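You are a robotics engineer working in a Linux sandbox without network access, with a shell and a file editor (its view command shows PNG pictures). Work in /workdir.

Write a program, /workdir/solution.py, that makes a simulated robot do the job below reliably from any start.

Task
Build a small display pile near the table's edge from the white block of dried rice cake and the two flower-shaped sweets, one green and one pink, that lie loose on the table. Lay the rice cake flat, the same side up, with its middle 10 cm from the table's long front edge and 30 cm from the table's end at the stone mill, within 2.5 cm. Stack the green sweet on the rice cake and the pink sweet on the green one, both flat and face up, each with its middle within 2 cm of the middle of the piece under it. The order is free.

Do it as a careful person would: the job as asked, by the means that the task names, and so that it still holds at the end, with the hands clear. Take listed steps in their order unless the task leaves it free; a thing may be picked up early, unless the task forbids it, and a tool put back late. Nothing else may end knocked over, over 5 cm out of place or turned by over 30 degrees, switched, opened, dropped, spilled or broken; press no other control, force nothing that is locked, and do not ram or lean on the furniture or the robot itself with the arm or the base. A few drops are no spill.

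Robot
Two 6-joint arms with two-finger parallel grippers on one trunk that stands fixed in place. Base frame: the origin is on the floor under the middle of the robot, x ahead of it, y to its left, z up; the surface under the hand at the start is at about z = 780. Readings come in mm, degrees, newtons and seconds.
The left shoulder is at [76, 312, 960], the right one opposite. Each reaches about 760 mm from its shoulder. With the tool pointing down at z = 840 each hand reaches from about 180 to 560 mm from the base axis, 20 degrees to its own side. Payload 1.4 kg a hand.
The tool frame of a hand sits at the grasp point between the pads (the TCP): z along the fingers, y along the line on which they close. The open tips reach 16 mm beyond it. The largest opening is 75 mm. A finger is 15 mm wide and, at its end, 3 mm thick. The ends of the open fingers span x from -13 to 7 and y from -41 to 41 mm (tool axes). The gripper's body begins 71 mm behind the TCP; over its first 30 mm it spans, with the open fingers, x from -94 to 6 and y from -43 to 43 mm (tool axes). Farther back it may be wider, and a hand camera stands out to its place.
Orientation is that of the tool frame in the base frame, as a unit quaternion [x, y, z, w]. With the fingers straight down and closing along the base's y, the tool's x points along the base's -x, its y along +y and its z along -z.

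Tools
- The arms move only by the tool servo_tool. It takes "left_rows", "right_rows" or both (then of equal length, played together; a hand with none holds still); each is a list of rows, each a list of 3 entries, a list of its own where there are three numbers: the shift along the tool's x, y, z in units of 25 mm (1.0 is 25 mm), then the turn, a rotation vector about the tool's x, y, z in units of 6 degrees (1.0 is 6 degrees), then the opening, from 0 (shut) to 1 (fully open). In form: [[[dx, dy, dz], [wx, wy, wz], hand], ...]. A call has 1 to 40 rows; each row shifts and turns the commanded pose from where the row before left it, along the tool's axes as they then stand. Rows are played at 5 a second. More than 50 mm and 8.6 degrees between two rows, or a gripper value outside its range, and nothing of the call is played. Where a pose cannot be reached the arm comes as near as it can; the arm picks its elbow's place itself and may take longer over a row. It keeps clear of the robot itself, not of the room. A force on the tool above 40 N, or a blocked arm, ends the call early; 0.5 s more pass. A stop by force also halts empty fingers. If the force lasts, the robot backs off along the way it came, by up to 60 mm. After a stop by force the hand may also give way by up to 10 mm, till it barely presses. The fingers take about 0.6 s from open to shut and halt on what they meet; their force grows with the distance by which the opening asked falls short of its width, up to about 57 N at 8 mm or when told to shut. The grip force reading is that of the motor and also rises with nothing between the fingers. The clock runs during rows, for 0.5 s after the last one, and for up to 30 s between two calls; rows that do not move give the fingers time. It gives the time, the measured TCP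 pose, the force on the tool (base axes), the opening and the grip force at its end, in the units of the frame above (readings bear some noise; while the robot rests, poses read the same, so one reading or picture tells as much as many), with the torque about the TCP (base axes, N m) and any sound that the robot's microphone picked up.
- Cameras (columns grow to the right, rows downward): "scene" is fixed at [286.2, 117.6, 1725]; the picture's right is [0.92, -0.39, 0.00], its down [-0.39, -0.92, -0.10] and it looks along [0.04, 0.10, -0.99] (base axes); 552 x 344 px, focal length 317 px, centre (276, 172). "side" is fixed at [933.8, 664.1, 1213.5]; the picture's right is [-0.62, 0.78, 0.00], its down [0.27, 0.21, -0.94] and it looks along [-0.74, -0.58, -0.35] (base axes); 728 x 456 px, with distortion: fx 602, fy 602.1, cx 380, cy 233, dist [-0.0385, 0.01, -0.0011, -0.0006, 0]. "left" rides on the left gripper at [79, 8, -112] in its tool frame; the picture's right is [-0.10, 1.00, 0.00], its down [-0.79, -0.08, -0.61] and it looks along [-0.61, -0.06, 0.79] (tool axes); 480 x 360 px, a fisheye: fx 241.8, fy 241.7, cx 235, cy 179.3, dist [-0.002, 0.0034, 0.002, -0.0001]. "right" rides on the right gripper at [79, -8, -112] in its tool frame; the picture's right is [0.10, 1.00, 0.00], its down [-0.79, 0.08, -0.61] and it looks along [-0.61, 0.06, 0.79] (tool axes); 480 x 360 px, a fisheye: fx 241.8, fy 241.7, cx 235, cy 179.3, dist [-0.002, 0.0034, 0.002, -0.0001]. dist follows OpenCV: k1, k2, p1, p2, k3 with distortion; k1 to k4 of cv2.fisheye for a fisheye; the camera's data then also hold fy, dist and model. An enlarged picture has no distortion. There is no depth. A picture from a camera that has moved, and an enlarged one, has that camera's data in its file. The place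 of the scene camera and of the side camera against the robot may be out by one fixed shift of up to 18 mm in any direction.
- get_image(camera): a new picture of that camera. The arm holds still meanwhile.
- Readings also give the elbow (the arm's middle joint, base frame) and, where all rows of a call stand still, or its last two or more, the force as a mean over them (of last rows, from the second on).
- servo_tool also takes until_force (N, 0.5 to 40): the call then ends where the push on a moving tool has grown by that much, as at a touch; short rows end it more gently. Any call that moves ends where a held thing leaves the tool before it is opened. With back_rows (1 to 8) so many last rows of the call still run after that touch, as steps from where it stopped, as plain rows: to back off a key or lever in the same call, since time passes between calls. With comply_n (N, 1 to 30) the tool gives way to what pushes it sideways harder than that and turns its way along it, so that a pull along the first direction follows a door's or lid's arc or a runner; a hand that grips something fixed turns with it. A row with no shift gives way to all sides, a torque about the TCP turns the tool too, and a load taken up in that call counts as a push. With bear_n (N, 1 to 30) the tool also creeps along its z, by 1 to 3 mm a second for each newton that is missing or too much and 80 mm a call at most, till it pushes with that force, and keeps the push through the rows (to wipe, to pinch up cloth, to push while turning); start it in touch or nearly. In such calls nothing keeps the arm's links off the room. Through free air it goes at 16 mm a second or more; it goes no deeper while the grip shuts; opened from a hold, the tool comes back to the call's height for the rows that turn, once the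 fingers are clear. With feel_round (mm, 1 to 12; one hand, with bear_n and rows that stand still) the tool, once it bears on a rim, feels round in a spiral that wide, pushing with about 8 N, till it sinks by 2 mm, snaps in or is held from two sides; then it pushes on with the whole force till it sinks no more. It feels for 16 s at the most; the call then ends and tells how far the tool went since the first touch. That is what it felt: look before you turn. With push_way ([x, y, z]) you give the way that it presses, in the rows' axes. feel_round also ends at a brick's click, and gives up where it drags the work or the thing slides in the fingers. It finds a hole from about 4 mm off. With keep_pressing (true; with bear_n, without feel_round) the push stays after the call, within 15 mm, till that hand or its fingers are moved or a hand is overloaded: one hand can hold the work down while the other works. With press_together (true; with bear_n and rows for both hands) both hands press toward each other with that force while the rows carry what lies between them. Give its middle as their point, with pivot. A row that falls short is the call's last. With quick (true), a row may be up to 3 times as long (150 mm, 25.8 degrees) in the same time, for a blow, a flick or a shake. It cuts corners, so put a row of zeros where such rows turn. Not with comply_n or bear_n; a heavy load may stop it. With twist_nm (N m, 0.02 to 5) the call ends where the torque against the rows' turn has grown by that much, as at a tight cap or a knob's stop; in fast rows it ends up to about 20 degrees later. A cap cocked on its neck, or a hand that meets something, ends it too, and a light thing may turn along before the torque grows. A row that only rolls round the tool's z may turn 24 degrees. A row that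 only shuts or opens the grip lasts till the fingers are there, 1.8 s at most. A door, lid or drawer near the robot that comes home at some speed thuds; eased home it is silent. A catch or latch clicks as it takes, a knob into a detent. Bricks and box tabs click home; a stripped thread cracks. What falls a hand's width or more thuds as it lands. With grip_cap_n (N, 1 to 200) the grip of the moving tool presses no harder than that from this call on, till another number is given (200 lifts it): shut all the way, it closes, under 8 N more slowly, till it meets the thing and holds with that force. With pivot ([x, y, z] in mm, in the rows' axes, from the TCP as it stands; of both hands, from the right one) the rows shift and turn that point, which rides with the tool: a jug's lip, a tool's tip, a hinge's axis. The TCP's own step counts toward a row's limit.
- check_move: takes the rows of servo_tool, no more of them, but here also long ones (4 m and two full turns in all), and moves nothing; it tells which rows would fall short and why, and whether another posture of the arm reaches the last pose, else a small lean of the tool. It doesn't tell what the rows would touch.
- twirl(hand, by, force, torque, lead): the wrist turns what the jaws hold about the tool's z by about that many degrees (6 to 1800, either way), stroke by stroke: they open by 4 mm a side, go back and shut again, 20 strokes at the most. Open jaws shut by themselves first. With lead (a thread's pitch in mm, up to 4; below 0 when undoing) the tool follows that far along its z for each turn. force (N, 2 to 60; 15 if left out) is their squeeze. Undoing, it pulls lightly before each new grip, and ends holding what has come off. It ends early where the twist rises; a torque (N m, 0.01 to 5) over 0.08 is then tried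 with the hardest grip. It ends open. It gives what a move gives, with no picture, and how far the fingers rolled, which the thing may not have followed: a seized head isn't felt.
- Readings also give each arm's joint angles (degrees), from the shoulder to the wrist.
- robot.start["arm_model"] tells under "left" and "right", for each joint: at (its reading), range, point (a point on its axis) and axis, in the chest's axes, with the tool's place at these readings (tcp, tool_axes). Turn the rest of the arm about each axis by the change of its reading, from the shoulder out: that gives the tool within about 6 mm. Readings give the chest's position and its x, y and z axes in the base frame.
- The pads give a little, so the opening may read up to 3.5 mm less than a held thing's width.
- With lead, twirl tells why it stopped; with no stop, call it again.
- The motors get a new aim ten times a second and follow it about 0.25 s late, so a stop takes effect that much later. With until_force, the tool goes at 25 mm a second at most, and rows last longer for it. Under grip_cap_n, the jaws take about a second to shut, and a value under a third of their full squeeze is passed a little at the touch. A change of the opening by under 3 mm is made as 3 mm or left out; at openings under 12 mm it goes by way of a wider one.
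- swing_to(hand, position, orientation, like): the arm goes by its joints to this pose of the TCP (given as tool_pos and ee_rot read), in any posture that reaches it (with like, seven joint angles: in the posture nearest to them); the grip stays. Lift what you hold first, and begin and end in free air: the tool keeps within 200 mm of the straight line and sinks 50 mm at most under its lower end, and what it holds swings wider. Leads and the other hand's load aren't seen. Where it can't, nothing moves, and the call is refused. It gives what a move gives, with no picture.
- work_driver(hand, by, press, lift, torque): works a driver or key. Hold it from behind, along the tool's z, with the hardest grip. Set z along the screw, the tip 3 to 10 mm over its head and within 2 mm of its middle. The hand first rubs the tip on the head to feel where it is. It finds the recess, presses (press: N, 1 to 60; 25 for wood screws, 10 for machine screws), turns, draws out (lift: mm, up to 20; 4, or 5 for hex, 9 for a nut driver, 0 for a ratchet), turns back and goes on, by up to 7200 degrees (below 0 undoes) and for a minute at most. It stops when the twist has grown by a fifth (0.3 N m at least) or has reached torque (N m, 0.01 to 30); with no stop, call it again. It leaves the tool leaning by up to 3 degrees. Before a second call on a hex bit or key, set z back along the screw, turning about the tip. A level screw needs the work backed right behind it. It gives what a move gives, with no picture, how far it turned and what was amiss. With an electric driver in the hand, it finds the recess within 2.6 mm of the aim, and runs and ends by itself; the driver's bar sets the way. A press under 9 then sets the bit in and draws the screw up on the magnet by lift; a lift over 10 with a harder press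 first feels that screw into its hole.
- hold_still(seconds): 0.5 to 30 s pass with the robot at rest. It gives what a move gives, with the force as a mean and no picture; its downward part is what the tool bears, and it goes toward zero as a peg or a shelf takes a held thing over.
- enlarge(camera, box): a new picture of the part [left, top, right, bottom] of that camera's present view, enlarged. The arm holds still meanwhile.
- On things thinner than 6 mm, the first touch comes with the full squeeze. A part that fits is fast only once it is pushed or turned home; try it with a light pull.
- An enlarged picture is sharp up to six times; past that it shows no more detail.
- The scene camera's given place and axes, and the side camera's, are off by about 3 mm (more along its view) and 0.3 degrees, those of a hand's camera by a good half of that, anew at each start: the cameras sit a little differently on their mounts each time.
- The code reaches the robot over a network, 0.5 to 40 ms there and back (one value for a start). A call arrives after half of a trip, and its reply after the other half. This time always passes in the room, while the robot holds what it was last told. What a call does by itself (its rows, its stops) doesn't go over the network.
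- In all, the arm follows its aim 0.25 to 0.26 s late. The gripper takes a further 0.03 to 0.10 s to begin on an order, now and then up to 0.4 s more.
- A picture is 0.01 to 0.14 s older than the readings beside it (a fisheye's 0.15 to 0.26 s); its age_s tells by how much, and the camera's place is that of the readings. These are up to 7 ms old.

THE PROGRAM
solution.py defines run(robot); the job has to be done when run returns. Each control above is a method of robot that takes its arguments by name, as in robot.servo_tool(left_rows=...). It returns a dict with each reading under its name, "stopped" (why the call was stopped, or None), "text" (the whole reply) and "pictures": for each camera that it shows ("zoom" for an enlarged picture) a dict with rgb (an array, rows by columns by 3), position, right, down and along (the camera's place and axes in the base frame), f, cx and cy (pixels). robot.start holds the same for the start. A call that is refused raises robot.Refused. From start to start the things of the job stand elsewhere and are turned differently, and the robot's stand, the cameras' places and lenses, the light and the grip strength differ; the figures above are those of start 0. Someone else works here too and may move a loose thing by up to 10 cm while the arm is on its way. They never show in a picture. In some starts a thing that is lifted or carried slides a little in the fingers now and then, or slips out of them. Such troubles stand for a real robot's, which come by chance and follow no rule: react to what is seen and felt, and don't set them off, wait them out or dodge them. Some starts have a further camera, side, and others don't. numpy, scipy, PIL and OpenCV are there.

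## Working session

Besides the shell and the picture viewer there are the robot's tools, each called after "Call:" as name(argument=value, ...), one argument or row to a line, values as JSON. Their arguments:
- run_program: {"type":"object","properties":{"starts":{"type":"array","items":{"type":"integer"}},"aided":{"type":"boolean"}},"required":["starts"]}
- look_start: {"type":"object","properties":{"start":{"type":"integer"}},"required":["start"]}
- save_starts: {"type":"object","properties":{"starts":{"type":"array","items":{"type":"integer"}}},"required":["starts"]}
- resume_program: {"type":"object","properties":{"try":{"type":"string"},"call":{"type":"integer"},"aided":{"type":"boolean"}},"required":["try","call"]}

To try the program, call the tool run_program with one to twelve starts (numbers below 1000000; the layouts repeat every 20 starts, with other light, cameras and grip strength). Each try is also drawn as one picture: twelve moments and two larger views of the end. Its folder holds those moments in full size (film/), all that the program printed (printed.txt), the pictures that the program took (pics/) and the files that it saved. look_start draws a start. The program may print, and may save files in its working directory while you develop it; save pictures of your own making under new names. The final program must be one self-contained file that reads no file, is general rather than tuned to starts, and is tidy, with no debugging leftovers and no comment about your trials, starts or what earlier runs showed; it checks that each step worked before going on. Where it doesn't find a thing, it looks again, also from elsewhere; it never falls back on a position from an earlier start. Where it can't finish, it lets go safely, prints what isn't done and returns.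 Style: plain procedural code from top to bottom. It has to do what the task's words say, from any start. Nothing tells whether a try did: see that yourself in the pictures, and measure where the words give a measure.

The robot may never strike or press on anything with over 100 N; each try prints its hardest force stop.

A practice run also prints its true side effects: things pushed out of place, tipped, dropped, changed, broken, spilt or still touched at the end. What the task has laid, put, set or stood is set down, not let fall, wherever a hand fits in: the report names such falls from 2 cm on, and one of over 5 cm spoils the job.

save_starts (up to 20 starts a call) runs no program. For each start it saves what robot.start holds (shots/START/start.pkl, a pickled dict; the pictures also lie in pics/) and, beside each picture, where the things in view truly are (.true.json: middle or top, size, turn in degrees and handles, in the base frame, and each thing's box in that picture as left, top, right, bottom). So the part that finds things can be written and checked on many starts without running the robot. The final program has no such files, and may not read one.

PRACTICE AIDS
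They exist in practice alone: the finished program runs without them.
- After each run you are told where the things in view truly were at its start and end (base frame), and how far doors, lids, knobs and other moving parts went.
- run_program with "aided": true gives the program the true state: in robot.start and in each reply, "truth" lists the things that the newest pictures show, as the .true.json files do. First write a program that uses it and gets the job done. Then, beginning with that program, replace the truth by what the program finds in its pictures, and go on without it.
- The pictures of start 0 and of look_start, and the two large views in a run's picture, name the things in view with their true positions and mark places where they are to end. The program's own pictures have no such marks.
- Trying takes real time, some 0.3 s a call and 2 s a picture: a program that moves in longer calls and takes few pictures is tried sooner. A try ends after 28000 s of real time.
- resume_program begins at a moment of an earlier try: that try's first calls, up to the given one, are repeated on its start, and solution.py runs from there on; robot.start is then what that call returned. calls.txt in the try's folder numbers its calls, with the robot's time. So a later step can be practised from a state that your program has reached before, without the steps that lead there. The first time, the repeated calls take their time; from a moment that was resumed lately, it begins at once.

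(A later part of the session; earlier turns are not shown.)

```bash
cd /workdir && sed -n 1,500p dev/main.py
```

```text
"""Pile a rice cake, a green sweet and a pink sweet near the table's front edge.

The scene camera maps the table and the pieces. A hand's camera then guides each grasp and each
setting down, since the arm's readings are only good to some centimetres. After every move the
table is mapped anew, and the next step follows from what is seen. Units: mm and degrees.

A piece is a dict with its name, its axes and its foot. Its z axis points out of the flat side that
is seen, and its foot is the middle of the other side. A sweet's face is known by its yellow dot.
"""
import itertools

import cv2
import numpy as np
from numpy.linalg import norm
from scipy.optimize import least_squares
from scipy.spatial.transform import Rotation

TABLE_Z = 780.0
FROM_FRONT, FROM_END = 100.0, 300.0
WORK_MIDDLE, WORK_RADIUS = np.array([400.0, 40.0, TABLE_Z]), 380.0
UP = np.array([0.0, 0.0, 1.0])

HEIGHT = {"cake": 15.0, "green": 12.0, "pink": 12.0}
BEVEL = {"cake": 2.0, "green": 1.3, "pink": 1.3}
SYMMETRY = {"cake": 180, "green": 72, "pink": 72}
GRASP_STEP = {"cake": 90, "green": 36, "pink": 36}
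COLOUR = {"cake": (0.1, 0.24), "green": (0.0, 0.58), "pink": (0.33, 0.2)}  # log(R/G), log(G/B)
DOT_COLOUR = np.array([0.21, 0.84])
WOOD_GLOW = np.float32([0.25, 0.2, 0.0])  # what the table's light adds to the tint of an upright side
SHADE_BELOW = 1.06  # the brightness in the tint under which colours become unsure
CAKE_HALF = np.array([30.0, 20.0])
PETAL_AT, PETAL_RADIUS, DOT_RADIUS = 9.3, 7.2, 3.5
FIXED = 0.3  # the freedom left to a fit where a tilt or a height is known

SIDE = {"left": 1, "right": -1}
PINCH = np.array([-0.5, 0.0, 11.0])  # where the pads meet a flat piece, in the tool frame
TIP = np.array([7.0, 0.0, 16.0])  # the lowest corner of a leaning finger
TIP_GAP = 2.7  # between that corner and what a piece lies on
RELEASE_GAP = 3.5  # between a sweet and its seat, which keeps the fingertips off the piece below
CAMERA_TILT = 33.0  # between the fingers and the hand camera's sight of the pinch point
FULL_OPENING = 75.0
SLAB_X, SLAB_Z = 170.0, 862.0  # the front edge of the slab that carries the arms, with some room to spare
TILTS = (-38, -25, -15, -5, 5, 15, 22, 30, 38, 45)
GRIP_N = {"cake": (3.5, 4.5, 5.5), "green": (5.0,), "pink": (5.0,)}  # the cake dents easily
WORDS = {"cake": "the rice cake", "green": "the green sweet", "pink": "the pink sweet"}


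# Geometry

def turn(vector):
    return Rotation.from_rotvec(vector, degrees=True).as_matrix()


def turn_of(matrix):
    return Rotation.from_matrix(matrix).as_rotvec(degrees=True)


def unit(angles):
    a = np.radians(angles)
    return np.stack([np.cos(a), np.sin(a), 0 * a], -1)


def heading(vector):
    return np.degrees(np.arctan2(vector[1], vector[0]))


def wrapped(angle, period=360.0):
    return (angle + period / 2) % period - period / 2


def on_level(eye, rays, z):
    return eye + rays * (z - eye[2]) / rays[..., 2:]


def pointing(yaw, tilt):
    """Tool axes with the fingers down, their tips leaning by tilt toward the heading yaw."""
    return turn(UP * yaw) @ turn([0, -tilt, 0]) @ np.diag([-1.0, 1.0, -1.0])


def drawn_back(point, yaw, tilt, height):
    """The place at a height above a point from which fingers of this heading and tilt point at it."""
    return point + (UP - unit(yaw) * np.tan(np.radians(tilt))) * height


def plan_grid(centre, half, step, z):
    """A square of points on a level plane; rows run along x, columns along y."""
    ticks = np.arange(-half, half + step / 2, step)
    x, y = np.meshgrid(centre[0] + ticks, centre[1] + ticks, indexing="ij")
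    return np.dstack([x, y, np.full_like(x, z)])


def top_of(piece):
    return piece["foot"] + piece["axes"][:, 2] * HEIGHT[piece["name"]]


def is_raised(piece):
    return piece["foot"][2] > TABLE_Z + 8


def is_tipped(piece):
    return piece["axes"][2, 2] < np.cos(np.radians(18))


def lies_right(piece):
    return piece["name"] == "cake" or piece["dotted"] and not is_tipped(piece)


def apart(point, other):
    return norm((point - other)[:2])


def distance_to(piece, points):
    """How far points lie outside a piece's rim, seen from above."""
    if piece["name"] == "cake":
        return norm(np.maximum(np.abs((points - piece["foot"]) @ piece["axes"])[..., :2] - CAKE_HALF, 0), axis=-1)
    return np.maximum(norm((points - piece["foot"])[..., :2], axis=-1) - PETAL_AT - PETAL_RADIUS, 0)


# Pictures

def make_view(picture):
    view = dict(picture)
    u, _, v = np.linalg.svd(np.array([picture["right"], picture["down"], picture["along"]], float).T)
    view["axes"] = u @ v
    view["position"] = np.array(picture["position"], float)
    log = np.log(cv2.GaussianBlur(picture["rgb"].astype(np.float32), (0, 0), 0.8) + 10)
    view["tint"] = np.dstack([log[..., 0] - log[..., 1], log[..., 1] - log[..., 2], 0.25 * log.mean(2)])
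    return view


def project(view, points):
    c = (points - view["position"]) @ view["axes"]
    r = np.hypot(c[..., 0], c[..., 1]) + 1e-9
    k = view.get("dist", np.zeros(4))
    if view.get("model") == "fisheye":
        a = np.arctan2(r, c[..., 2])
        a = a * (1 + k[0] * a**2 + k[1] * a**4 + k[2] * a**6 + k[3] * a**8)
    else:
        a = np.minimum(r / np.maximum(c[..., 2], 1e-3), 2.0)
        a = a * (1 + k[0] * a**2 + k[1] * a**4)
    return c[..., :2] * (a / r)[..., None] * [view["f"], view.get("fy", view["f"])] + [view["cx"], view["cy"]]


def sample(image, pixels):
    grid = (pixels - 0.5).astype(np.float32).reshape(-1, pixels.shape[-2], 2)
    out = cv2.remap(image, grid, None, cv2.INTER_LINEAR, borderMode=cv2.BORDER_REPLICATE)
    return out.reshape(pixels.shape[:-1] + image.shape[2:])


def in_picture(view, pixels):
    return np.all((pixels > 2) & (pixels < np.array(view["rgb"].shape[1::-1]) - 2), -1)


def whole_view(rig, camera):
    return make_view(rig["robot"].get_image(camera=camera)["pictures"][camera])


def enlarged_view(rig, camera, centre, radius):
    """A new picture of what lies within a radius of a point."""
    lens = dict(rig["lenses"][camera])
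    if camera in SIDE:
        pinch, axes = tool_pose(rig, camera)
        lens["position"], lens["axes"] = pinch + axes @ lens["position"], axes @ lens["axes"]
    size = np.array(lens["rgb"].shape[1::-1])
    half = np.clip(lens["f"] * np.arctan2(radius, norm(centre - lens["position"])), 32, size.min() / 2)
    middle = np.clip(project(lens, centre), half, size - half)
    box = [int(edge) for edge in np.r_[middle - half, middle + half]]
    return make_view(rig["robot"].enlarge(camera=camera, box=box)["pictures"]["zoom"])


# Finding the pieces

def outline(name):
    """Points and outward normals round a piece, in its own frame."""
    if name == "cake":
        points, normals = [], []
        for side in range(4):
            out, half = CAKE_HALF[side % 2], int(CAKE_HALF[1 - side % 2] - BEVEL[name])
            along = np.linspace(-half, half, half + 1)[:, None]
            points.append(unit(90.0 * side) * out + unit(90.0 * side + 90) * along)
            normals.append(unit(90.0 * side) + 0 * along)
        return np.vstack(points), np.vstack(normals)
    petals = np.repeat(np.arange(5) * 72.0, 17)
    normals = unit(petals + np.tile(np.linspace(-72, 72, 17), 5))
    return unit(petals) * PETAL_AT + normals * PETAL_RADIUS, normals


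def edges(name, eye):
    """Points and directions of the edges of a piece that show from a point given in its frame."""
    points, normals = outline(name)
    sight = eye - points
    facing = np.degrees(np.arctan2(np.sum(normals * sight, 1), sight[:, 2]))
    slope = np.radians(np.where(facing < 0, -facing, np.minimum(45, 4 * facing)))[:, None]
    top = points + UP * HEIGHT[name] + BEVEL[name] * (normals * (np.cos(slope) - 1) + UP * (np.sin(slope) - 1))
    bottom = points + 0.3 * BEVEL[name] * (UP - normals)
    rims = [(top, normals), (bottom[facing > 8], normals[facing > 8])]
    if name != "cake":
        ring = unit(np.arange(0, 360, 24.0))
        rims.append((ring * DOT_RADIUS + UP * (HEIGHT[name] + 0.5), ring))
    return np.vstack([rim[0] for rim in rims]), np.cross(UP, np.vstack([rim[1] for rim in rims]))


def candidates(view, name, foot, reach, step, count):
    """Likely poses of a piece within reach of a place, from its outline and colour in a plan view."""
    grid = plan_grid(foot, reach + 45, step, foot[2] + HEIGHT[name])
    pixels = project(view, grid)
    blur = max(0.3, 0.5 * step * view["f"] / norm(foot - view["position"]))
    plan = sample(cv2.GaussianBlur(view["tint"], (0, 0), blur), pixels)
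    gx, gy = np.gradient(plan, step, axis=(0, 1))
    xx, yy, xy = (gx * gx).sum(2), (gy * gy).sum(2), (gx * gy).sum(2)
    weight = in_picture(view, pixels) / (xx + yy + 0.025**2)
    fields = [cv2.GaussianBlur((f * weight).astype(np.float32), (0, 0), 0.8 / step) for f in (xx - yy, 2 * xy)]
    half = int(50 / step)
    eye = view["position"] - foot
    best, best_yaw = np.full(grid.shape[:2], -1.0), np.zeros(grid.shape[:2])
    for yaw in np.arange(0, SYMMETRY[name], 6.0):
        spin = turn(UP * yaw)
        points, directions = edges(name, eye @ spin)
        points, d = on_level(eye, points @ spin.T - eye, HEIGHT[name]), directions @ spin.T
        cells = np.clip(np.round(points[:, :2] / step).astype(int), -half, half) + half
        score = 0
        for field, w in zip(fields, (d[:, 1]**2 - d[:, 0]**2, -2 * d[:, 0] * d[:, 1])):
            kernel = np.zeros((2 * half + 1, 2 * half + 1), np.float32)
            np.add.at(kernel, tuple(cells.T), w / len(w))
            score = score + cv2.filter2D(field, -1, kernel, borderType=cv2.BORDER_CONSTANT)
        best_yaw[score > best] = yaw
        best = np.maximum(best, score)
    best -= norm(cv2.GaussianBlur(plan, (0, 0), 4 / step)[..., :2] - COLOUR[name], axis=2)
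    best[(norm(grid[..., :2] - foot[:2], axis=2) > reach) | ~in_picture(view, pixels)] = -9
    found = []
    for _ in range(count):
        cell = np.unravel_index(best.argmax(), best.shape)
        found.append({"name": name, "foot": grid[cell] - UP * HEIGHT[name], "axes": turn(UP * best_yaw[cell]),
                      "likeness": best[cell]})
        best[norm(grid - grid[cell], axis=2) < max(4, reach / 12)] = -9
    return found


def edge_shifts(view, tint, pixels, normals, span, scale):
    """How far along its normal the nearest strong edge lies from each pixel, and the trust in it."""
    offsets = np.linspace(-1.5 * span, 1.5 * span, 31)
    lines = pixels[:, None] + offsets[:, None] * normals[:, None]
    changes = [norm(sample(tint, lines + 0.7 * way[:, None]) - sample(tint, lines - 0.7 * way[:, None]), axis=2)
               for way in (normals, normals[:, ::-1] * [1, -1])]
    strength = np.maximum(changes[0] - changes[1], 0)
    peak = (strength * np.exp(-0.5 * (offsets / span)**2)).argmax(1)
    near = strength**2 * (np.abs(offsets - offsets[peak, None]) <= max(1.0, 0.3 * scale)) + 1e-12
    contrast = strength[np.arange(len(peak)), peak]
    trust = contrast**2 / (contrast**2 + 0.02**2) * in_picture(view, pixels)
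    return (near * offsets).sum(1) / near.sum(1), trust


def fit_piece(view, guess, lean, rise):
    """Pull a piece onto the edges in a picture; lean and rise say how far it may tilt and change height."""
    name, foot, axes = guess["name"], guess["foot"], guess["axes"]
    scale = view["f"] / norm(foot - view["position"])
    tint = cv2.GaussianBlur(view["tint"], (0, 0), max(0.3, 0.15 * scale))
    prior = np.diag([0.02, 0.02, 1 / rise, 1 / lean, 1 / lean, 0.05])**2
    for width in (3.0, 2.5, 2.0, 1.5, 1.2, 1.0, 0.8, 0.6, 0.6):
        points, directions = edges(name, (view["position"] - foot) @ axes)
        arms = points @ axes.T
        pixels = project(view, foot + arms)
        along = project(view, foot + arms + 0.1 * directions @ axes.T) - pixels
        normals = along[:, ::-1] * [1, -1] / norm(along, axis=1, keepdims=True)
        span = max(1.2, width * scale)
        shifts, trust = edge_shifts(view, tint, pixels, normals, span, scale)
        moves = list(np.eye(3)) + [np.radians(np.cross(axis, arms)) for axis in np.eye(3)]
        slopes = 10 * np.stack([((project(view, foot + arms + 0.1 * m) - pixels) * normals).sum(1) for m in moves], 1)
        back = np.r_[0, 0, guess["foot"][2] - foot[2], np.degrees(np.cross(axes[:, 2], guess["axes"][:, 2]))[:2], 0]
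        step = np.zeros(6)
        for sharpness in (0.8, 0.8, 0.5, 0.5):
            weights = trust / (1 + ((shifts - slopes @ step) / (span * sharpness))**2)**2 / (1 + 0.5 * width * scale)**2
            step = np.linalg.solve(slopes.T @ (slopes * weights[:, None]) + prior,
                                   slopes.T @ (weights * shifts) + prior @ back)
        foot, axes = foot + step[:3], turn(step[3:]) @ axes
    support = np.mean(trust * np.exp(-0.5 * ((shifts - slopes @ step) / max(0.6, 0.35 * scale))**2))
    face = outline(name)[0] * (0.9 if name == "cake" else 0.65)
    colour, middle = (np.median(sample(view["tint"], project(view, foot + (ring + UP * HEIGHT[name]) @ axes.T)), 0)
                      for ring in (face, face / 6))
    dot = DOT_COLOUR - COLOUR[name]
    return {"name": name, "foot": foot, "axes": axes, "support": support, "shade": max(0, SHADE_BELOW - colour[2]),
            "off_colour": norm(colour[:2] - COLOUR[name]), "dotted": (middle - colour)[:2] @ dot > 0.22 * dot @ dot}


def best_fit(fits):
    return max(fits, key=lambda fit: fit["support"], default=None)


def find_in(view, name, foot, reach, up=UP, lean=4.0, rise=15.0):
    """The piece within reach of a place in a picture, facing about the way up, or None."""
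    slant = Rotation.align_vectors(up, UP)[0].as_matrix()
    view = dict(view, position=foot + (view["position"] - foot) @ slant, axes=slant.T @ view["axes"],
                tint=view["tint"] - WOOD_GLOW * np.float32(1 - up[2]))
    levels = (0, -12, 12) if rise > 12 and reach > 20 else (0,)
    fits = [fit_piece(view, guess, lean, rise)
            for level in levels for guess in candidates(view, name, foot + UP * level, reach, 0.7, 4)]
    return best_fit(dict(fit, foot=foot + slant @ (fit["foot"] - foot), axes=slant @ fit["axes"])
                    for fit in fits if fit["support"] > 0.5 and fit["off_colour"] < 0.33 + min(0.12, fit["shade"]))


def look_for(rig, camera, name, foot, reach, up=UP, lean=4.0):
    """The piece within reach of a place, from a new enlarged picture, or None."""
    view = enlarged_view(rig, camera, foot + up * HEIGHT[name] / 2, reach + (42 if name == "cake" else 26))
    return find_in(view, name, foot, reach, up, *((FIXED, FIXED) if camera == "scene" else (lean,)))


def merit(view, piece):
    """How surely a fit is the piece: by its edges, its colour and the bare table round it."""
    wood, seen = wood_at(view, piece["foot"] + unit(np.arange(0, 360, 10.0)) * 42)
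    return piece["support"] - piece["off_colour"] - 0.5 * max(0, np.mean(seen & ~wood) - 0.25)


def search(rig, camera, view, name):
    """Look closely at the likely places in a whole picture, till one of them clearly shows the piece."""
    places = [guess["foot"] for guess in candidates(view, name, WORK_MIDDLE, WORK_RADIUS, 1.5, 6)]
    if name in rig["expected"]:
        ray = rig["expected"][name] + UP * HEIGHT[name] - view["position"]
        places.insert(0, on_level(view["position"], ray, TABLE_Z + HEIGHT[name]) - UP * HEIGHT[name])
    found = []
    for place in places:
        piece = look_for(rig, camera, name, place, 25)
        if piece and merit(view, piece) > 0.35 and lies_right(piece):
            found.append(piece)
            if merit(view, piece) > 0.52:
                break
    return max(found, key=lambda piece: merit(view, piece), default=None)


def laid_on_table(piece):
    return dict(piece, foot=np.r_[piece["foot"][:2], TABLE_Z], axes=turn(UP * heading(piece["axes"][:, 0])))


def search_by_hand(rig, name):
    """Look for a piece from above with each hand's camera."""
    for hand, x, tilt in (("right", 330, 0), ("left", 330, 0), ("right", 440, 15), ("left", 440, 15)):
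        place = np.array([x, SIDE[hand] * 130, TABLE_Z + 170])
        move(rig, hand, place, pointing(-SIDE[hand] * 15, tilt), FULL_OPENING)
        piece = search(rig, hand, whole_view(rig, hand), name)
        park(rig, hand)
        if piece:
            return laid_on_table(piece)
    return None


def fits_at_any_slant(view, name, place):
    """The poses that fit a sweet near a place in a hand's picture, however it lies."""
    middle = top_of(candidates(view, name, place + UP * 8, 55, 0.7, 1)[0]) - UP * 3
    sight = (view["position"] - middle) / norm(view["position"] - middle)
    ups = [UP] + [turn(unit(way) * slope) @ UP for slope in (38, 65, 90) for way in range(0, 360, 30)]
    fits = [find_in(view, name, middle - up * 6, 22, up, 8.0) for up in ups if up @ sight > 0.35]
    return [fit for fit in fits if fit and fit["support"] > 0.58 and fit["axes"][:, 2] @ sight > 0.35]


def inspect(rig, name, place):
    """Look at a sweet from one side after another, till it is clear how it lies. Gives the best fit, or None."""
    fits = []
    for hand in sorted(SIDE, key=lambda hand: -SIDE[hand] * place[1]):
        for swing in (0, -55, 55):
            yaw = azimuth(rig, hand, place) + swing
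            pose = drawn_back(place, yaw, 25, 90), pointing(yaw, 22)
            if joint_margin(rig, hand, *pose) > 3:
                move(rig, hand, *pose, FULL_OPENING)
                fits += fits_at_any_slant(enlarged_view(rig, hand, place + UP * 20, 80), name, place)
            if fits and best_fit(fits)["support"] > 0.7:
                park(rig, hand)
                return best_fit(fits)
        park(rig, hand)
    return best_fit(fits)


def on_pile(rig, view, sweet, cake):
    """A sweet from the scene camera, put at its level on the pile if it shows over the cake."""
    name = sweet["name"]
    level = HEIGHT["cake"] + HEIGHT["green"] * (name == "pink" and "green" in rig["seated"])
    top = on_level(view["position"], top_of(sweet) - view["position"], TABLE_Z + level + HEIGHT[name])
    return dict(sweet, foot=top - UP * HEIGHT[name]) if distance_to(cake, top) < 6 else sweet


def check_sweets(rig, view, pieces, goal):
    """Inspect a sweet that the scene camera leaves in doubt, as after a fall, and mend the map."""
    cake = pieces["cake"]
    for name, other in (("pink", "green"), ("green", "pink")):
        sweet = pieces.get(name)
        if not sweet:
            hints = [hint["foot"] for hint in candidates(view, name, WORK_MIDDLE, WORK_RADIUS, 1.5, 4)
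                     if hint["likeness"] > 0.1 and -FROM_FRONT < hint["foot"][0] - goal[0] < 170
                     and not (other in pieces and apart(hint["foot"], pieces[other]["foot"]) < 12)]
            hints += [plan["ended_at"] for plan in rig["failed"][name][-1:]]
            sweet = hints and inspect(rig, name, hints[0])
            if sweet and lies_right(sweet):
                sweet = laid_on_table(sweet)
                mapped = look_for(rig, "scene", name, sweet["foot"], 35)
                sweet = on_pile(rig, view, dict(mapped, dotted=True), cake) if mapped else sweet
        elif name not in rig["seated"] and (sweet["support"] < 0.75 or distance_to(cake, sweet["foot"]) < 20):
            seen = inspect(rig, name, sweet["foot"])
            sweet = seen if seen and not lies_right(seen) else sweet
        if sweet:
            pieces[name] = sweet
            if is_raised(sweet) or not lies_right(sweet):
                return


def survey(rig):
    """A picture from the scene camera and the pieces in it."""
    view = whole_view(rig, "scene")
    cake = search(rig, "scene", view, "cake") or search_by_hand(rig, "cake")
    if not cake:
        return view, {}
    pieces = {"cake": cake}
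    for name in ("pink", "green"):
        sweet = search(rig, "scene", view, name)
        if sweet:
            pieces[name] = on_pile(rig, view, sweet, cake)
            if name == "pink" and name in rig["seated"] and is_raised(pieces[name]):
                break
    return view, pieces


# Measuring the table

def wood_at(view, points):
    """Which of the points show bare wood, and which are in the picture at all."""
    warmth = view["rgb"][..., 0].astype(np.float32) - view["rgb"][..., 2]
    pixels = project(view, points)
    seen = in_picture(view, pixels)
    return seen & (sample(warmth, pixels) > 0.45 * np.percentile(warmth, 90)), seen


def table_edge(view, axis, farthest):
    """Points on the straight border where the table begins along x (axis 0) or along y (axis 1)."""
    grid = plan_grid([400, -150], 500, 2.0, TABLE_Z)
    wood, seen = wood_at(view, grid)
    labels = cv2.connectedComponents(wood.astype(np.uint8), connectivity=4)[1]
    table = labels == np.bincount(labels[wood], minlength=1).argmax()
    if axis:
        grid, table, seen = grid.swapaxes(0, 1), table.T, seen.T
    first, lanes = table.argmax(0), np.arange(len(grid))
    points = grid[first, lanes] - np.eye(3)[axis]
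    points = points[(first > 5) & seen[first - 5, lanes] & (points[:, 0] < farthest)]
    best = points[:0]
    for slope in np.arange(-0.25, 0.25, 0.005) if len(points) else ():
        offsets = points[:, axis] - slope * points[:, 1 - axis]
        close = np.abs(offsets[:, None] - offsets) < 2.0
        best = max(best, points[close[close.sum(1).argmax()]], key=len)
    return best if len(best) >= 40 else None


def end_by_hand(rig, inward, along, front, pieces):
    """Where the table ends along its front edge, from the right hand's camera.

    The front edge and the pieces, whose places are mapped, tell where that camera truly is.
    """
    ends, weights = [], []
    for x, y, yaw in ((70, -200, 10), (50, -150, 0), (60, -250, 20), (90, -220, 0)):
        move(rig, "right", np.array([front + x, y, TABLE_Z + 190]), pointing(yaw, 0), 0, rest=6)
        view = whole_view(rig, "right")
        eye = view["position"]
        front_points, end_points = table_edge(view, 0, front + 80), table_edge(view, 1, front + 220)
        pairs = [(look_for(rig, "right", name, piece["foot"], 60), piece) for name, piece in pieces.items()]
        pairs = [(top_of(seen), top_of(mapped)) for seen, mapped in pairs if seen]
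        if front_points is None or end_points is None or not pairs:
            continue

        def misses(p):
            def place(points, z):
                return on_level(eye + p[:3], (points - eye) @ turn(p[3:6]).T, z)
            return np.concatenate([p[:6] / [20, 20, 8, 5, 5, 5],
                                   (place(front_points, TABLE_Z) @ inward - front) * 2 / len(front_points)**0.5,
                                   (place(end_points, TABLE_Z) @ along - p[6]) * 2 / len(end_points)**0.5]
                                  + [place(seen, mapped[2]) - mapped for seen, mapped in pairs])

        fit = least_squares(misses, np.r_[np.zeros(6), end_points[:, 1].mean()])
        if fit.cost < 15:
            ends.append(fit.x[6])
            weights.append(1 / np.linalg.inv(fit.jac.T @ fit.jac)[6, 6])
    park(rig, "right")
    return np.average(ends, weights=weights) if ends else None


def find_goal(rig, view, pieces):
    """The place for the cake's middle in the scene camera's map, or None. The surer it is, the more leeway."""
    front_points = table_edge(view, 0, 650)
    if front_points is None:
        return None
    inward = unit(-np.degrees(np.arctan(np.polyfit(front_points[:, 1], front_points[:, 0], 1)[0])))
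    along = np.cross(UP, inward)
    front = np.mean(front_points @ inward)
    end_points = table_edge(view, 1, front + 340)
    if end_points is not None and np.std(end_points @ along) < 2:
        end, rig["leeway"] = np.mean(end_points @ along), 10
    else:
        end, rig["leeway"] = end_by_hand(rig, inward, along, front, pieces), 6
    return None if end is None else inward * (front + FROM_FRONT) + along * (end + FROM_END) + UP * TABLE_Z


# Moving the arms

def tool_pose(rig, hand):
    """The pinch point and the tool's axes, as read."""
    axes = Rotation.from_quat(rig["read"][hand + "_ee_rot"]).as_matrix()
```

```bash
cd /workdir && sed -n 500,990p dev/main.py
```

```text
    axes = Rotation.from_quat(rig["read"][hand + "_ee_rot"]).as_matrix()
    return np.array(rig["read"][hand + "_tool_pos"]) + axes @ PINCH, axes


def rows_between(start, end, opening, stride, swing_step):
    """Rows that lead straight from one pose (pinch point, axes) to another."""
    shift = (end[0] - end[1] @ PINCH) - (start[0] - start[1] @ PINCH)
    swing = turn_of(start[1].T @ end[1])
    count = int(min(33, max(norm(shift) / stride, norm(swing) / swing_step))) + 1
    return [[(shift @ start[1] @ turn(swing * i / count) / count / 25).tolist(), (swing / count / 6).tolist(),
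             float(opening / FULL_OPENING)] for i in range(count)]


def move(rig, hand, pinch, axes, opening=None, stride=35.0, rest=1, **options):
    """Go straight to a pose. The way is taken from the readings, so a repeat makes up for the arm's lag."""
    if opening is not None:
        rig["opening"][hand] = opening
    rows = rows_between(tool_pose(rig, hand), (pinch, axes), rig["opening"][hand], stride, 7.0)
    rows += [[[0, 0, 0], [0, 0, 0], rows[-1][2]]] * rest
    rig["read"] = rig["robot"].servo_tool(**{hand + "_rows": rows}, **options)
    return not rig["read"]["stopped"] and norm(tool_pose(rig, hand)[0] - pinch) < 30


def set_fingers(rig, hand, opening, **options):
    move(rig, hand, *tool_pose(rig, hand), opening, rest=5, **options)


def rise_to(rig, hand, z):
    """Go straight up till the pinch point is at a height."""
    for _ in range(3):
        pinch, axes = tool_pose(rig, hand)
        if pinch[2] > z - 4:
            break
        if not move(rig, hand, pinch + UP * (z - pinch[2]), axes, stride=20.0):
            return False
    return True


def park(rig, hand):
    """Take an empty hand up and out of the scene camera's view."""
    rise_to(rig, hand, TABLE_Z + 65)
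    pinch, axes = tool_pose(rig, hand)
    if pinch[2] < TABLE_Z + 130:
        outward, tilt = azimuth(rig, hand, pinch), np.degrees(np.arccos(-axes[2, 2]))
        move(rig, hand, drawn_back(pinch, outward, tilt, 85), pointing(outward, tilt))
    place = np.array([280.0, SIDE[hand] * 520.0, TABLE_Z + 210])
    move(rig, hand, place, pointing(SIDE[hand] * 45, 0), FULL_OPENING, stride=45.0, grip_cap_n=GRIP_N["cake"][0])


# Choosing a hand and a grasp

def azimuth(rig, hand, point):
    return heading(point - rig["robot"].start["arm_model"][hand]["point"][0])


def joint_margin(rig, hand, pinch, axes):
    """How far the joints stay from their stops and the elbow from stretched or folded; below 0 if out of reach."""
    start = rig["robot"].start
    model = {key: np.array(value, float) for key, value in start["arm_model"][hand].items()}
    target = pinch - axes @ PINCH - start["chest position"]
    angles = np.array([model["axis"][0, 2] * azimuth(rig, hand, pinch), 40, 0, 80, 50, 90, 0])
    for _ in range(12):
        spin, tool, joints = np.eye(3), np.zeros(3), []
        for point, axis, change in zip(model["point"], model["axis"], angles - model["at"]):
            point, axis = spin @ point + tool, spin @ axis
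            joints.append((point, axis))
            swing = turn(axis * change)
            spin, tool = swing @ spin, swing @ (tool - point) + point
        tool = spin @ model["tcp"] + tool
        miss = np.r_[target - tool, turn_of(axes @ model["tool_axes"] @ spin.T)]
        if norm(miss) < 2:
            margins = np.minimum(angles - model["range"][:, 0], model["range"][:, 1] - angles)
            return min(np.delete(margins, 2).min(), (angles[3] - 30) / 2, 158 - angles[3])
        points, ways = np.array(joints).swapaxes(0, 1)
        step = np.linalg.lstsq(np.hstack([np.radians(np.cross(ways, tool - points)), ways]).T, miss, rcond=None)[0]
        angles = angles + step / max(1, np.abs(step).max() / 25)
    return -1


def sight_cost(rig, hand, foot, yaw, tilt):
    """How far the slab under the arms stands between the hand's camera and a piece in its fingers."""
    eye = foot + UP * 10 + pointing(yaw, tilt) @ rig["lenses"][hand]["position"]
    if eye[0] > SLAB_X:
        return 0
    return max(0, SLAB_Z - np.interp(SLAB_X, [eye[0], foot[0] - 25], [eye[2], foot[2]])) / 3


def posture_cost(rig, hand, foot, yaw, tilt):
    """How awkward it is to work at a place with this hand, heading and tilt."""
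    outward = azimuth(rig, hand, foot)
    spares = UP * 10, UP * 45 + unit(outward) * 18
    margin = min(joint_margin(rig, hand, foot + spare, pointing(yaw, tilt)) for spare in spares)
    if margin < 0:
        return np.inf
    return max(0, 14 - margin)**2 / 20 + ((yaw - outward) / 45)**2 + sight_cost(rig, hand, foot, yaw, tilt)


def way_in(rig, plan, foot):
    """The two poses by which a hand comes to look at a piece."""
    outward, yaw, tilt = azimuth(rig, plan["hand"], foot), plan["yaw"], plan["tilt"]
    return [(drawn_back(foot, outward, tilt, 135), pointing(outward, tilt)),
            (drawn_back(foot, yaw, plan["approach"], 80), pointing(yaw, tilt))]


def clears_body(rig, plan, foot, target):
    """Whether the robot lets the arm work at both places, with some room to spare toward its body."""
    hand, tilt, spare = plan["hand"], plan["tilt"], np.array([-22.0, 0.0, 10.0])
    poses = [tool_pose(rig, hand), *way_in(rig, plan, foot), (foot + spare, pointing(plan["yaw"], tilt)),
             (target + spare, pointing(plan["place_yaw"], plan["place_tilt"]))]
    rows = [row for start, end in zip(poses, poses[1:]) for row in rows_between(start, end, FULL_OPENING, 300, 60)]
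    return not any("fall short" in key for key in rig["robot"].check_move(**{hand + "_rows": rows}))


def grip_width(piece, axes):
    if piece["name"] != "cake":
        return 2 * (PETAL_AT + PETAL_RADIUS) - 2
    return 2 * CAKE_HALF[np.abs(axes[:, 1] @ piece["axes"][:, :2]).argmax()]


def opening_for(width):
    return min(FULL_OPENING, width + 22)


def crowding_cost(view, piece, others, yaw):
    """How near the open fingers come to other things when they go down round a piece."""
    width = grip_width(piece, pointing(yaw, 0))
    sideways = np.array([width / 2 + 7, opening_for(width) / 2 + 4])
    points = np.array([piece["foot"] + unit(yaw) * x + unit(yaw + 90) * y
                       for x in (-8, 0, 8) for y in np.r_[sideways, -sideways]])
    beside = [other for other in others if top_of(other)[2] > piece["foot"][2] + 4]
    gap = min((distance_to(other, points).min() for other in beside), default=np.inf)
    return max(0, 12 - gap)**2 / 4 + 6 * np.mean(~wood_at(view, points)[0]) * (not is_raised(piece))


def holds(piece):
    """The ways to take a piece and lay it face up: the hand's heading, its tilt before and after, and a cost.

    The approach is the tilt of the hand's way down, which has to keep the piece's seen side in view.
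    """
    up = piece["axes"][:, 2]
    if is_tipped(piece):
        yaws = heading(up) + np.array([0, 180])
    else:
        yaws = heading(piece["axes"][:, 0]) + np.arange(0, 360, GRASP_STEP[piece["name"]])
    if lies_right(piece):
        return [{"yaw": yaw, "tilt": tilt, "place_tilt": tilt, "approach": tilt, "cost": ((tilt - 15) / 8)**2}
                for yaw in yaws for tilt in TILTS if tilt > 0]
    ways = []
    for yaw, tilt, place_tilt in itertools.product(yaws, TILTS, TILTS):
        slope = np.degrees(np.arctan2(-up @ unit(yaw), up[2]))
        left = abs(wrapped(slope + 180 * (not piece["dotted"]) + place_tilt - tilt))
        if tilt > -20 and -57 < tilt + CAMERA_TILT - slope < 84:
            ways.append({"yaw": yaw, "tilt": tilt, "place_tilt": place_tilt, "approach": max(tilt, slope - 50),
                         "cost": (max(0, left - 20) / 10)**2 + ((tilt - 15) / 15)**2 + ((place_tilt - 10) / 15)**2})
    return ways


def lift_for(piece, others, target):
    """How high a piece is lifted to pass over what lies in its way; a pile at the target is seen to later."""
    way = np.linspace(piece["foot"], target, 40)
    tops = [top_of(other)[2] for other in others
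            if distance_to(other, way).min() < 55 and distance_to(other, target) > 0]
    bottom = TABLE_Z if is_tipped(piece) else piece["foot"][2]
    return max(tops + [bottom]) - bottom + 16 + apart(piece["foot"], target) / 35


def plan_carry(rig, view, piece, others, target):
    """The best hand, headings and tilts for taking a piece to a target, or None if no hand can."""
    plans, foot = [], piece["foot"]
    nudge = piece["name"] == "cake" and apart(foot, target) < 45
    for hand in SIDE:
        here, there = azimuth(rig, hand, foot), azimuth(rig, hand, target)
        placings = {tilt: min((posture_cost(rig, hand, target, yaw, tilt) + abs(yaw) / 90, yaw)
                              for yaw in (there, there / 2, 0.0, there + 90)) for tilt in TILTS}
        for hold in holds(piece):
            yaw, tilt = here + wrapped(hold["yaw"] - here), hold["tilt"]
            place_cost, place_yaw = placings[hold["place_tilt"]]
            if abs(yaw - here) > 115 or place_cost == np.inf:
                continue
            cost = hold["cost"] + place_cost + posture_cost(rig, hand, foot, yaw, tilt)
            cost += crowding_cost(view, piece, others, yaw)
            if piece["name"] == "cake" and grip_width(piece, pointing(yaw, 0)) < 50:
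                cost += 8  # held by its ends it gives more, and so it bears a squeeze better
            cost += sum(1 + (tilt == old["tilt"]) + (abs(yaw - old["yaw"]) < 18)
                        for old in rig["failed"][piece["name"]] if old["hand"] == hand)
            plans.append(dict(hold, cost=cost, hand=hand, yaw=yaw, place_yaw=yaw if nudge else place_yaw))
    for plan in sorted(plans, key=lambda plan: plan["cost"]):
        if plan["cost"] < np.inf and clears_body(rig, plan, foot, target):
            return dict(plan, lift=lift_for(piece, others, target))
    return None


def free_spot(view, pieces, goal):
    """Bare table between the arms, away from the pieces and from the goal."""
    spots = plan_grid([goal[0] + 15, 0], 180, 15.0, TABLE_Z).reshape(-1, 3)
    spots = spots[np.abs(spots[:, 0] - goal[0] - 15) < 65]
    ring = np.vstack([unit(np.arange(0, 360, 30.0)) * radius for radius in (20, 45)])
    room = np.min([distance_to(piece, spots) for piece in pieces.values()] + [norm(spots - goal, axis=1) - 50], axis=0)
    cost = (norm(spots[:, :2] - [370, 0], axis=1) + 8 * np.maximum(0, 60 - room)
            + 300 * np.mean(~wood_at(view, spots[:, None] + ring)[0], axis=1))
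    return spots[cost.argmin()]


# Picking up and setting down

def grasp_pose(piece, tilt, near):
    """The pinch point and tool axes that grasp a piece, turned as little as possible from the axes near."""
    up = piece["axes"][:, 2]
    if is_tipped(piece):
        axes = max((pointing(heading(up) + yaw, tilt) for yaw in (0, 180)), key=lambda a: np.sum(a * near))
        return piece["foot"] + up * (HEIGHT[piece["name"]] / 2 + 2) + UP * 3, axes
    axes = max((piece["axes"] @ pointing(yaw, tilt) for yaw in range(0, 360, GRASP_STEP[piece["name"]])),
               key=lambda a: np.sum(a * near))
    return piece["foot"] + up * (TIP_GAP - up @ axes @ (TIP - PINCH)), axes


def reach_round(rig, plan, mapped, opening):
    """Bring the open fingers round a mapped piece. Gives the piece as the hand sees it, or None if that failed."""
    hand, name, tilt = plan["hand"], mapped["name"], plan["tilt"]
    for pinch, axes in way_in(rig, plan, mapped["foot"]):
        move(rig, hand, pinch, axes, opening, stride=40.0)
    piece = look_for(rig, hand, name, mapped["foot"], 55, mapped["axes"][:, 2])
    if not piece:
        return None
    # The arm's frame and the map disagree a little; a greater difference means that the piece was moved.
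    last_drift, rig["drift"][hand] = rig["drift"][hand], piece["foot"] - mapped["foot"]
    if min(apart(rig["drift"][hand], last_drift), apart(piece["foot"], mapped["foot"])) > 35:
        return None
    pinch, axes = grasp_pose(piece, tilt, tool_pose(rig, hand)[1])
    forces, lined_up = [], False
    for gap in (40, 16, 16, 16, 0, 0, 0, 0):
        if gap and lined_up:
            continue
        up = UP if is_tipped(piece) else piece["axes"][:, 2]
        aim = drawn_back(pinch + up * min(gap, 16), plan["yaw"], plan["approach"], max(gap - 16, 0))
        if not move(rig, hand, aim, axes, stride=12.0 if gap else 5.0):
            return None
        forces.append(rig["read"][hand + "_wrist_force"][2])
        if gap or tilt < 40 or is_tipped(piece):  # else the camera would see a flat piece almost edge on
            piece = look_for(rig, hand, name, piece["foot"], 14, piece["axes"][:, 2], 4.0 if gap > 16 else FIXED)
        if not piece:
            return None
        pinch, axes = grasp_pose(piece, tilt, axes)
        miss = np.abs(pointing(0, tilt) @ axes.T @ (tool_pose(rig, hand)[0] - pinch))
        lined_up = gap == 16 and miss[1] < 4
        touching = gap == 0 and forces[-1] > max(forces[:2]) + 2.2
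        if np.all(miss < ([7, 8, 5] if touching else [3.5, 4.5, 1.7])):
            break
    if touching:
        ease_off(rig, hand, up)
    return piece if np.all(miss < [7, 8, 5]) else None


def holding(rig, hand, width):
    return 0.7 * width < rig["read"][hand + "_gripper_width"] < width + 5


def held_piece(rig, hand, view, grip):
    """The piece in the fingers as a picture shows it; grip is that piece in the tool's frame and is updated."""
    pinch, axes = tool_pose(rig, hand)
    feet = [pinch + axes @ (grip["foot"] + [slide, 0, 0]) for slide in (0, -5, 5, -10, 10)]
    best = best_fit(fit_piece(view, dict(grip, foot=foot, axes=axes @ grip["axes"]), 8, 5) for foot in feet)
    if best["support"] > 0.5:
        grip.update(foot=(best["foot"] - pinch) @ axes, axes=axes.T @ best["axes"])
    return dict(best, foot=pinch + axes @ grip["foot"], axes=axes @ grip["axes"])


def lower(rig, hand, up, depth):
    """Go down in small steps by a depth, or till the held piece bears lightly on something. Tells if it does."""
    start, sunk, forces = tool_pose(rig, hand)[0], [0.0], []
    while sunk[-1] < depth - 0.5 and len(sunk) < depth + 7:
        pinch, axes = tool_pose(rig, hand)
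        if not move(rig, hand, pinch - up * min(2.0, depth - sunk[-1] + 0.5), axes, rest=3):
            break
        sunk.append((start - tool_pose(rig, hand)[0]) @ up)
        forces.append(rig["read"][hand + "_wrist_force"][2])
        stalled = len(sunk) > 4 and sunk[-1] - sunk[-4] < 1.3
        if forces[-1] > (2.5 if stalled else min(6.0, np.median(forces[:-2] or [2.0]) + 2.2)):
            return True
    return False


def ease_off(rig, hand, up):
    """Lift the hand by a hair, so that its fingertips don't drag on what is under them."""
    start = tool_pose(rig, hand)[0]
    for _ in range(5):
        pinch, axes = tool_pose(rig, hand)
        if (pinch - start) @ up > 1.2:
            break
        move(rig, hand, pinch + up * 2.5, axes, rest=2)


def bring_over(rig, plan, grip, width, seat, below):
    """Carry the held piece low over the table to just above a seat, found anew on the piece below if there is one.

    Gives the seat, the upward direction there and the gap that is left, or None if that failed.
    """
    hand = plan["hand"]
    pinch, axes = tool_pose(rig, hand)
    foot = pinch + axes @ grip["foot"]
    axes = turn(UP * wrapped(plan["place_yaw"] - plan["yaw"])) @ axes
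    up, low = axes @ grip["axes"][:, 2], foot[2] + plan["lift"]
    stages = [np.r_[seat[:2], max(low, seat[2] + 22) if below else low]]
    if below and apart(foot, seat) > 110:
        stages.insert(0, np.r_[(seat + (foot - seat) * 85 / apart(foot, seat))[:2], low])
    for stage in stages:
        aim = stage - axes @ grip["foot"]
        if not (rise_to(rig, hand, aim[2]) and holding(rig, hand, width) and move(rig, hand, aim, axes, stride=20.0)):
            return None
    for look, gap in enumerate((14, 7, 7, 7) if below else (18,)):
        if not holding(rig, hand, width):
            return None
        reach = 40 if below and look == 0 else 12
        view = enlarged_view(rig, hand, (seat + tool_pose(rig, hand)[0]) / 2, reach + 45)
        held = held_piece(rig, hand, view, grip)
        base = below and look < 2 and find_in(view, below, seat - up * HEIGHT[below], reach, up, FIXED if look else 4.0)
        if base and (look == 0 or abs((top_of(base) - seat) @ up) < 5):  # else the fit is on the held piece
            seat = top_of(base)
        if look == 0:
            if below and not base:
                return None
            up = base["axes"][:, 2] if base else up
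            axes = turn(np.degrees(np.cross(held["axes"][:, 2], up))) @ tool_pose(rig, hand)[1]
        elif look > 1 and norm(np.cross(held["foot"] - seat, up)) < 4:
            break
        if not move(rig, hand, seat + up * gap - axes @ grip["foot"], axes, stride=8.0):
            return None
    pinch, axes = tool_pose(rig, hand)
    return seat, up, (pinch + axes @ grip["foot"] - seat) @ up


def well_seated(rig, hand, name, seat, up):
    """Lift the open hand off a piece and see whether that lies flat on its seat."""
    rise_to(rig, hand, seat[2] + 45)
    piece = look_for(rig, hand, name, seat, 14)
    return bool(piece) and apart(piece["foot"], seat) < 12 and abs((piece["foot"] - seat) @ up) < 7 and (
        piece["axes"][:, 2] @ up > np.cos(np.radians(8)))


def take_hold(rig, plan, mapped, width):
    """Shut the fingers gently on a mapped piece. Gives the piece as the hand saw it, or None if it isn't held."""
    piece = reach_round(rig, plan, mapped, opening_for(width))
    if not piece:
        return None
    for force in GRIP_N[piece["name"]]:  # friction may halt the fingers before the soft cake has given
        set_fingers(rig, plan["hand"], 0, grip_cap_n=force)
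        if rig["read"][plan["hand"] + "_gripper_width"] < 0.89 * width:
            break
    if holding(rig, plan["hand"], width):
        return piece
    set_fingers(rig, plan["hand"], opening_for(width))
    return None


def carry(rig, plan, mapped, target, below):
    """Take a piece to a mapped target and set it down there; where that fails, put it back. Tells if it worked."""
    hand, name = plan["hand"], mapped["name"]
    width = grip_width(mapped, pointing(plan["yaw"], 0))
    piece = take_hold(rig, plan, mapped, width)
    if not piece:
        return False
    pinch, axes = tool_pose(rig, hand)
    squeeze = np.diag([1, min(1, (rig["read"][hand + "_gripper_width"] + 1) / width), 1])
    grip = {"name": name, "foot": (piece["foot"] - pinch) @ axes * [1, 0, 1], "axes": squeeze @ axes.T @ piece["axes"]}
    over = bring_over(rig, plan, grip, width, target + rig["drift"][hand], below)
    if not holding(rig, hand, width):
        return False
    if over:
        seat, up, gap = over
        if lower(rig, hand, up, gap - RELEASE_GAP if below else gap + 25) and below:
            ease_off(rig, hand, up)
    else:
        rise_to(rig, hand, max(pinch[2] + 25, target[2] + 35))
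        move(rig, hand, np.r_[pinch[:2], tool_pose(rig, hand)[0][2]], axes, stride=20.0)
        lower(rig, hand, UP, tool_pose(rig, hand)[0][2] - pinch[2] + 2)
    set_fingers(rig, hand, opening_for(width))
    if over and (name == "cake" or below and well_seated(rig, hand, name, seat, up)):
        rig["seated"].add(name)
    return bool(over)


def turn_over(rig, plan, mapped, target):
    """Take a tipped sweet to a target, turn it toward face up and let it settle there. Tells if it was held."""
    hand, width = plan["hand"], grip_width(mapped, pointing(plan["yaw"], 0))
    if not take_hold(rig, plan, mapped, width):
        return False
    z = tool_pose(rig, hand)[0][2]
    rise_to(rig, hand, z + plan["lift"] + 8)
    for height in (plan["lift"] + 8, 22):
        move(rig, hand, np.r_[target[:2], z + height], pointing(plan["place_yaw"], plan["place_tilt"]), stride=20.0)
        if not holding(rig, hand, width):
            return False
    lower(rig, hand, UP, 55)
    ease_off(rig, hand, UP)
    set_fingers(rig, hand, opening_for(width))
    return True


# The job

def next_step(rig, pieces, goal):
    """The piece to move next, its target (None for any free spot) and the piece to set it on; None when all is done."""
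    cake, green, pink = (pieces.get(name) for name in ("cake", "green", "pink"))
    for sweet in (pink, green):
        if sweet and not lies_right(sweet):
            return sweet["name"], None, None
    stacked = [sweet for sweet in (pink, green) if sweet and is_raised(sweet)]
    tolerance = rig["leeway"] + 2 * min(rig["cake_moves"], 3) + 5 * bool(stacked)
    cake_placed = "cake" in rig["seated"] and apart(cake["foot"], goal) < tolerance
    if stacked:
        top = stacked[0]
        centred = apart(top["foot"], cake["foot"]) < 12 + 5 * (top is pink)
        sound = cake_placed and centred and top["name"] in rig["seated"]
        if top is pink:
            return None if sound and "green" in rig["seated"] else ("pink", None, None)
        if sound:
            return "pink", top_of(green), "green"
        return ("green", top_of(cake), "cake") if cake_placed else ("green", None, None)
    if cake_placed:
        return "green", top_of(cake), "cake"
    for sweet in (pink, green):
        if sweet and apart(sweet["foot"], goal) < 75:
            return sweet["name"], None, None
    return "cake", goal, None


def take_step(rig, view, pieces, goal, name, target, below):
    """Move a piece to its target, by way of a free spot if no one hand reaches both places well."""
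    piece, others = pieces[name], [other for key, other in pieces.items() if key != name]
    plan = None if target is None else plan_carry(rig, view, piece, others, target)
    if not plan or plan["cost"] > 14:
        spot = free_spot(view, pieces, goal)
        relay = plan_carry(rig, view, piece, others, spot)
        if relay and (not plan or relay["cost"] < plan["cost"] - 6 and apart(spot, piece["foot"]) > 110):
            plan, target, below = relay, spot, None
    if not plan:
        return False
    rig["seated"].discard(name)
    if carry(rig, plan, piece, target, below) if lies_right(piece) else turn_over(rig, plan, piece, target):
        rig["cake_moves"] += target is goal
        rig["expected"][name] = target
    else:
        rig["failed"][name].append(dict(plan, ended_at=np.r_[tool_pose(rig, plan["hand"])[0][:2], TABLE_Z]))
    park(rig, plan["hand"])
    return True


def run(robot):
    rig = {"robot": robot, "read": robot.start, "seated": set(), "expected": {}, "cake_moves": 0, "leeway": 0,
           "opening": {hand: FULL_OPENING for hand in SIDE},
           "drift": {hand: np.zeros(3) for hand in SIDE}, "failed": {name: [] for name in HEIGHT},
           "lenses": {camera: make_view(robot.start["pictures"][camera]) for camera in ("scene", *SIDE)}}
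    for hand in SIDE:
        pinch, axes = tool_pose(rig, hand)
        lens = rig["lenses"][hand]
        lens["position"], lens["axes"] = (lens["position"] - pinch) @ axes, axes.T @ lens["axes"]
    for hand in SIDE:
        park(rig, hand)

    goal, setbacks = None, []
    for _ in range(24):
        if len(setbacks) == 3:
            break
        view, pieces = survey(rig)
        if pieces and goal is None:
            goal = find_goal(rig, view, pieces)
        if not pieces or goal is None:
            setbacks.append("the table's edges weren't found" if pieces else "the rice cake wasn't found")
            continue
        check_sweets(rig, view, pieces, goal)
        rig["expected"].update({name: piece["foot"] for name, piece in pieces.items()})
        step = next_step(rig, pieces, goal)
        if step is None:
            print("The pile is built.")
            return
        name = step[0]
        piece = pieces.get(name) or search_by_hand(rig, name)
        if not piece:
            setbacks.append(WORDS[name] + " wasn't found")
        elif take_step(rig, view, dict(pieces, **{name: piece}), goal, *step):
            setbacks.clear()
        else:
            setbacks.append("no hand reaches " + WORDS[name])
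    print("The pile isn't finished:", setbacks[-1] if setbacks else "the pieces didn't stay where they were put")
    for name in HEIGHT:
        if name not in rig["seated"]:
            print("Not set in its place:", WORDS[name])
```

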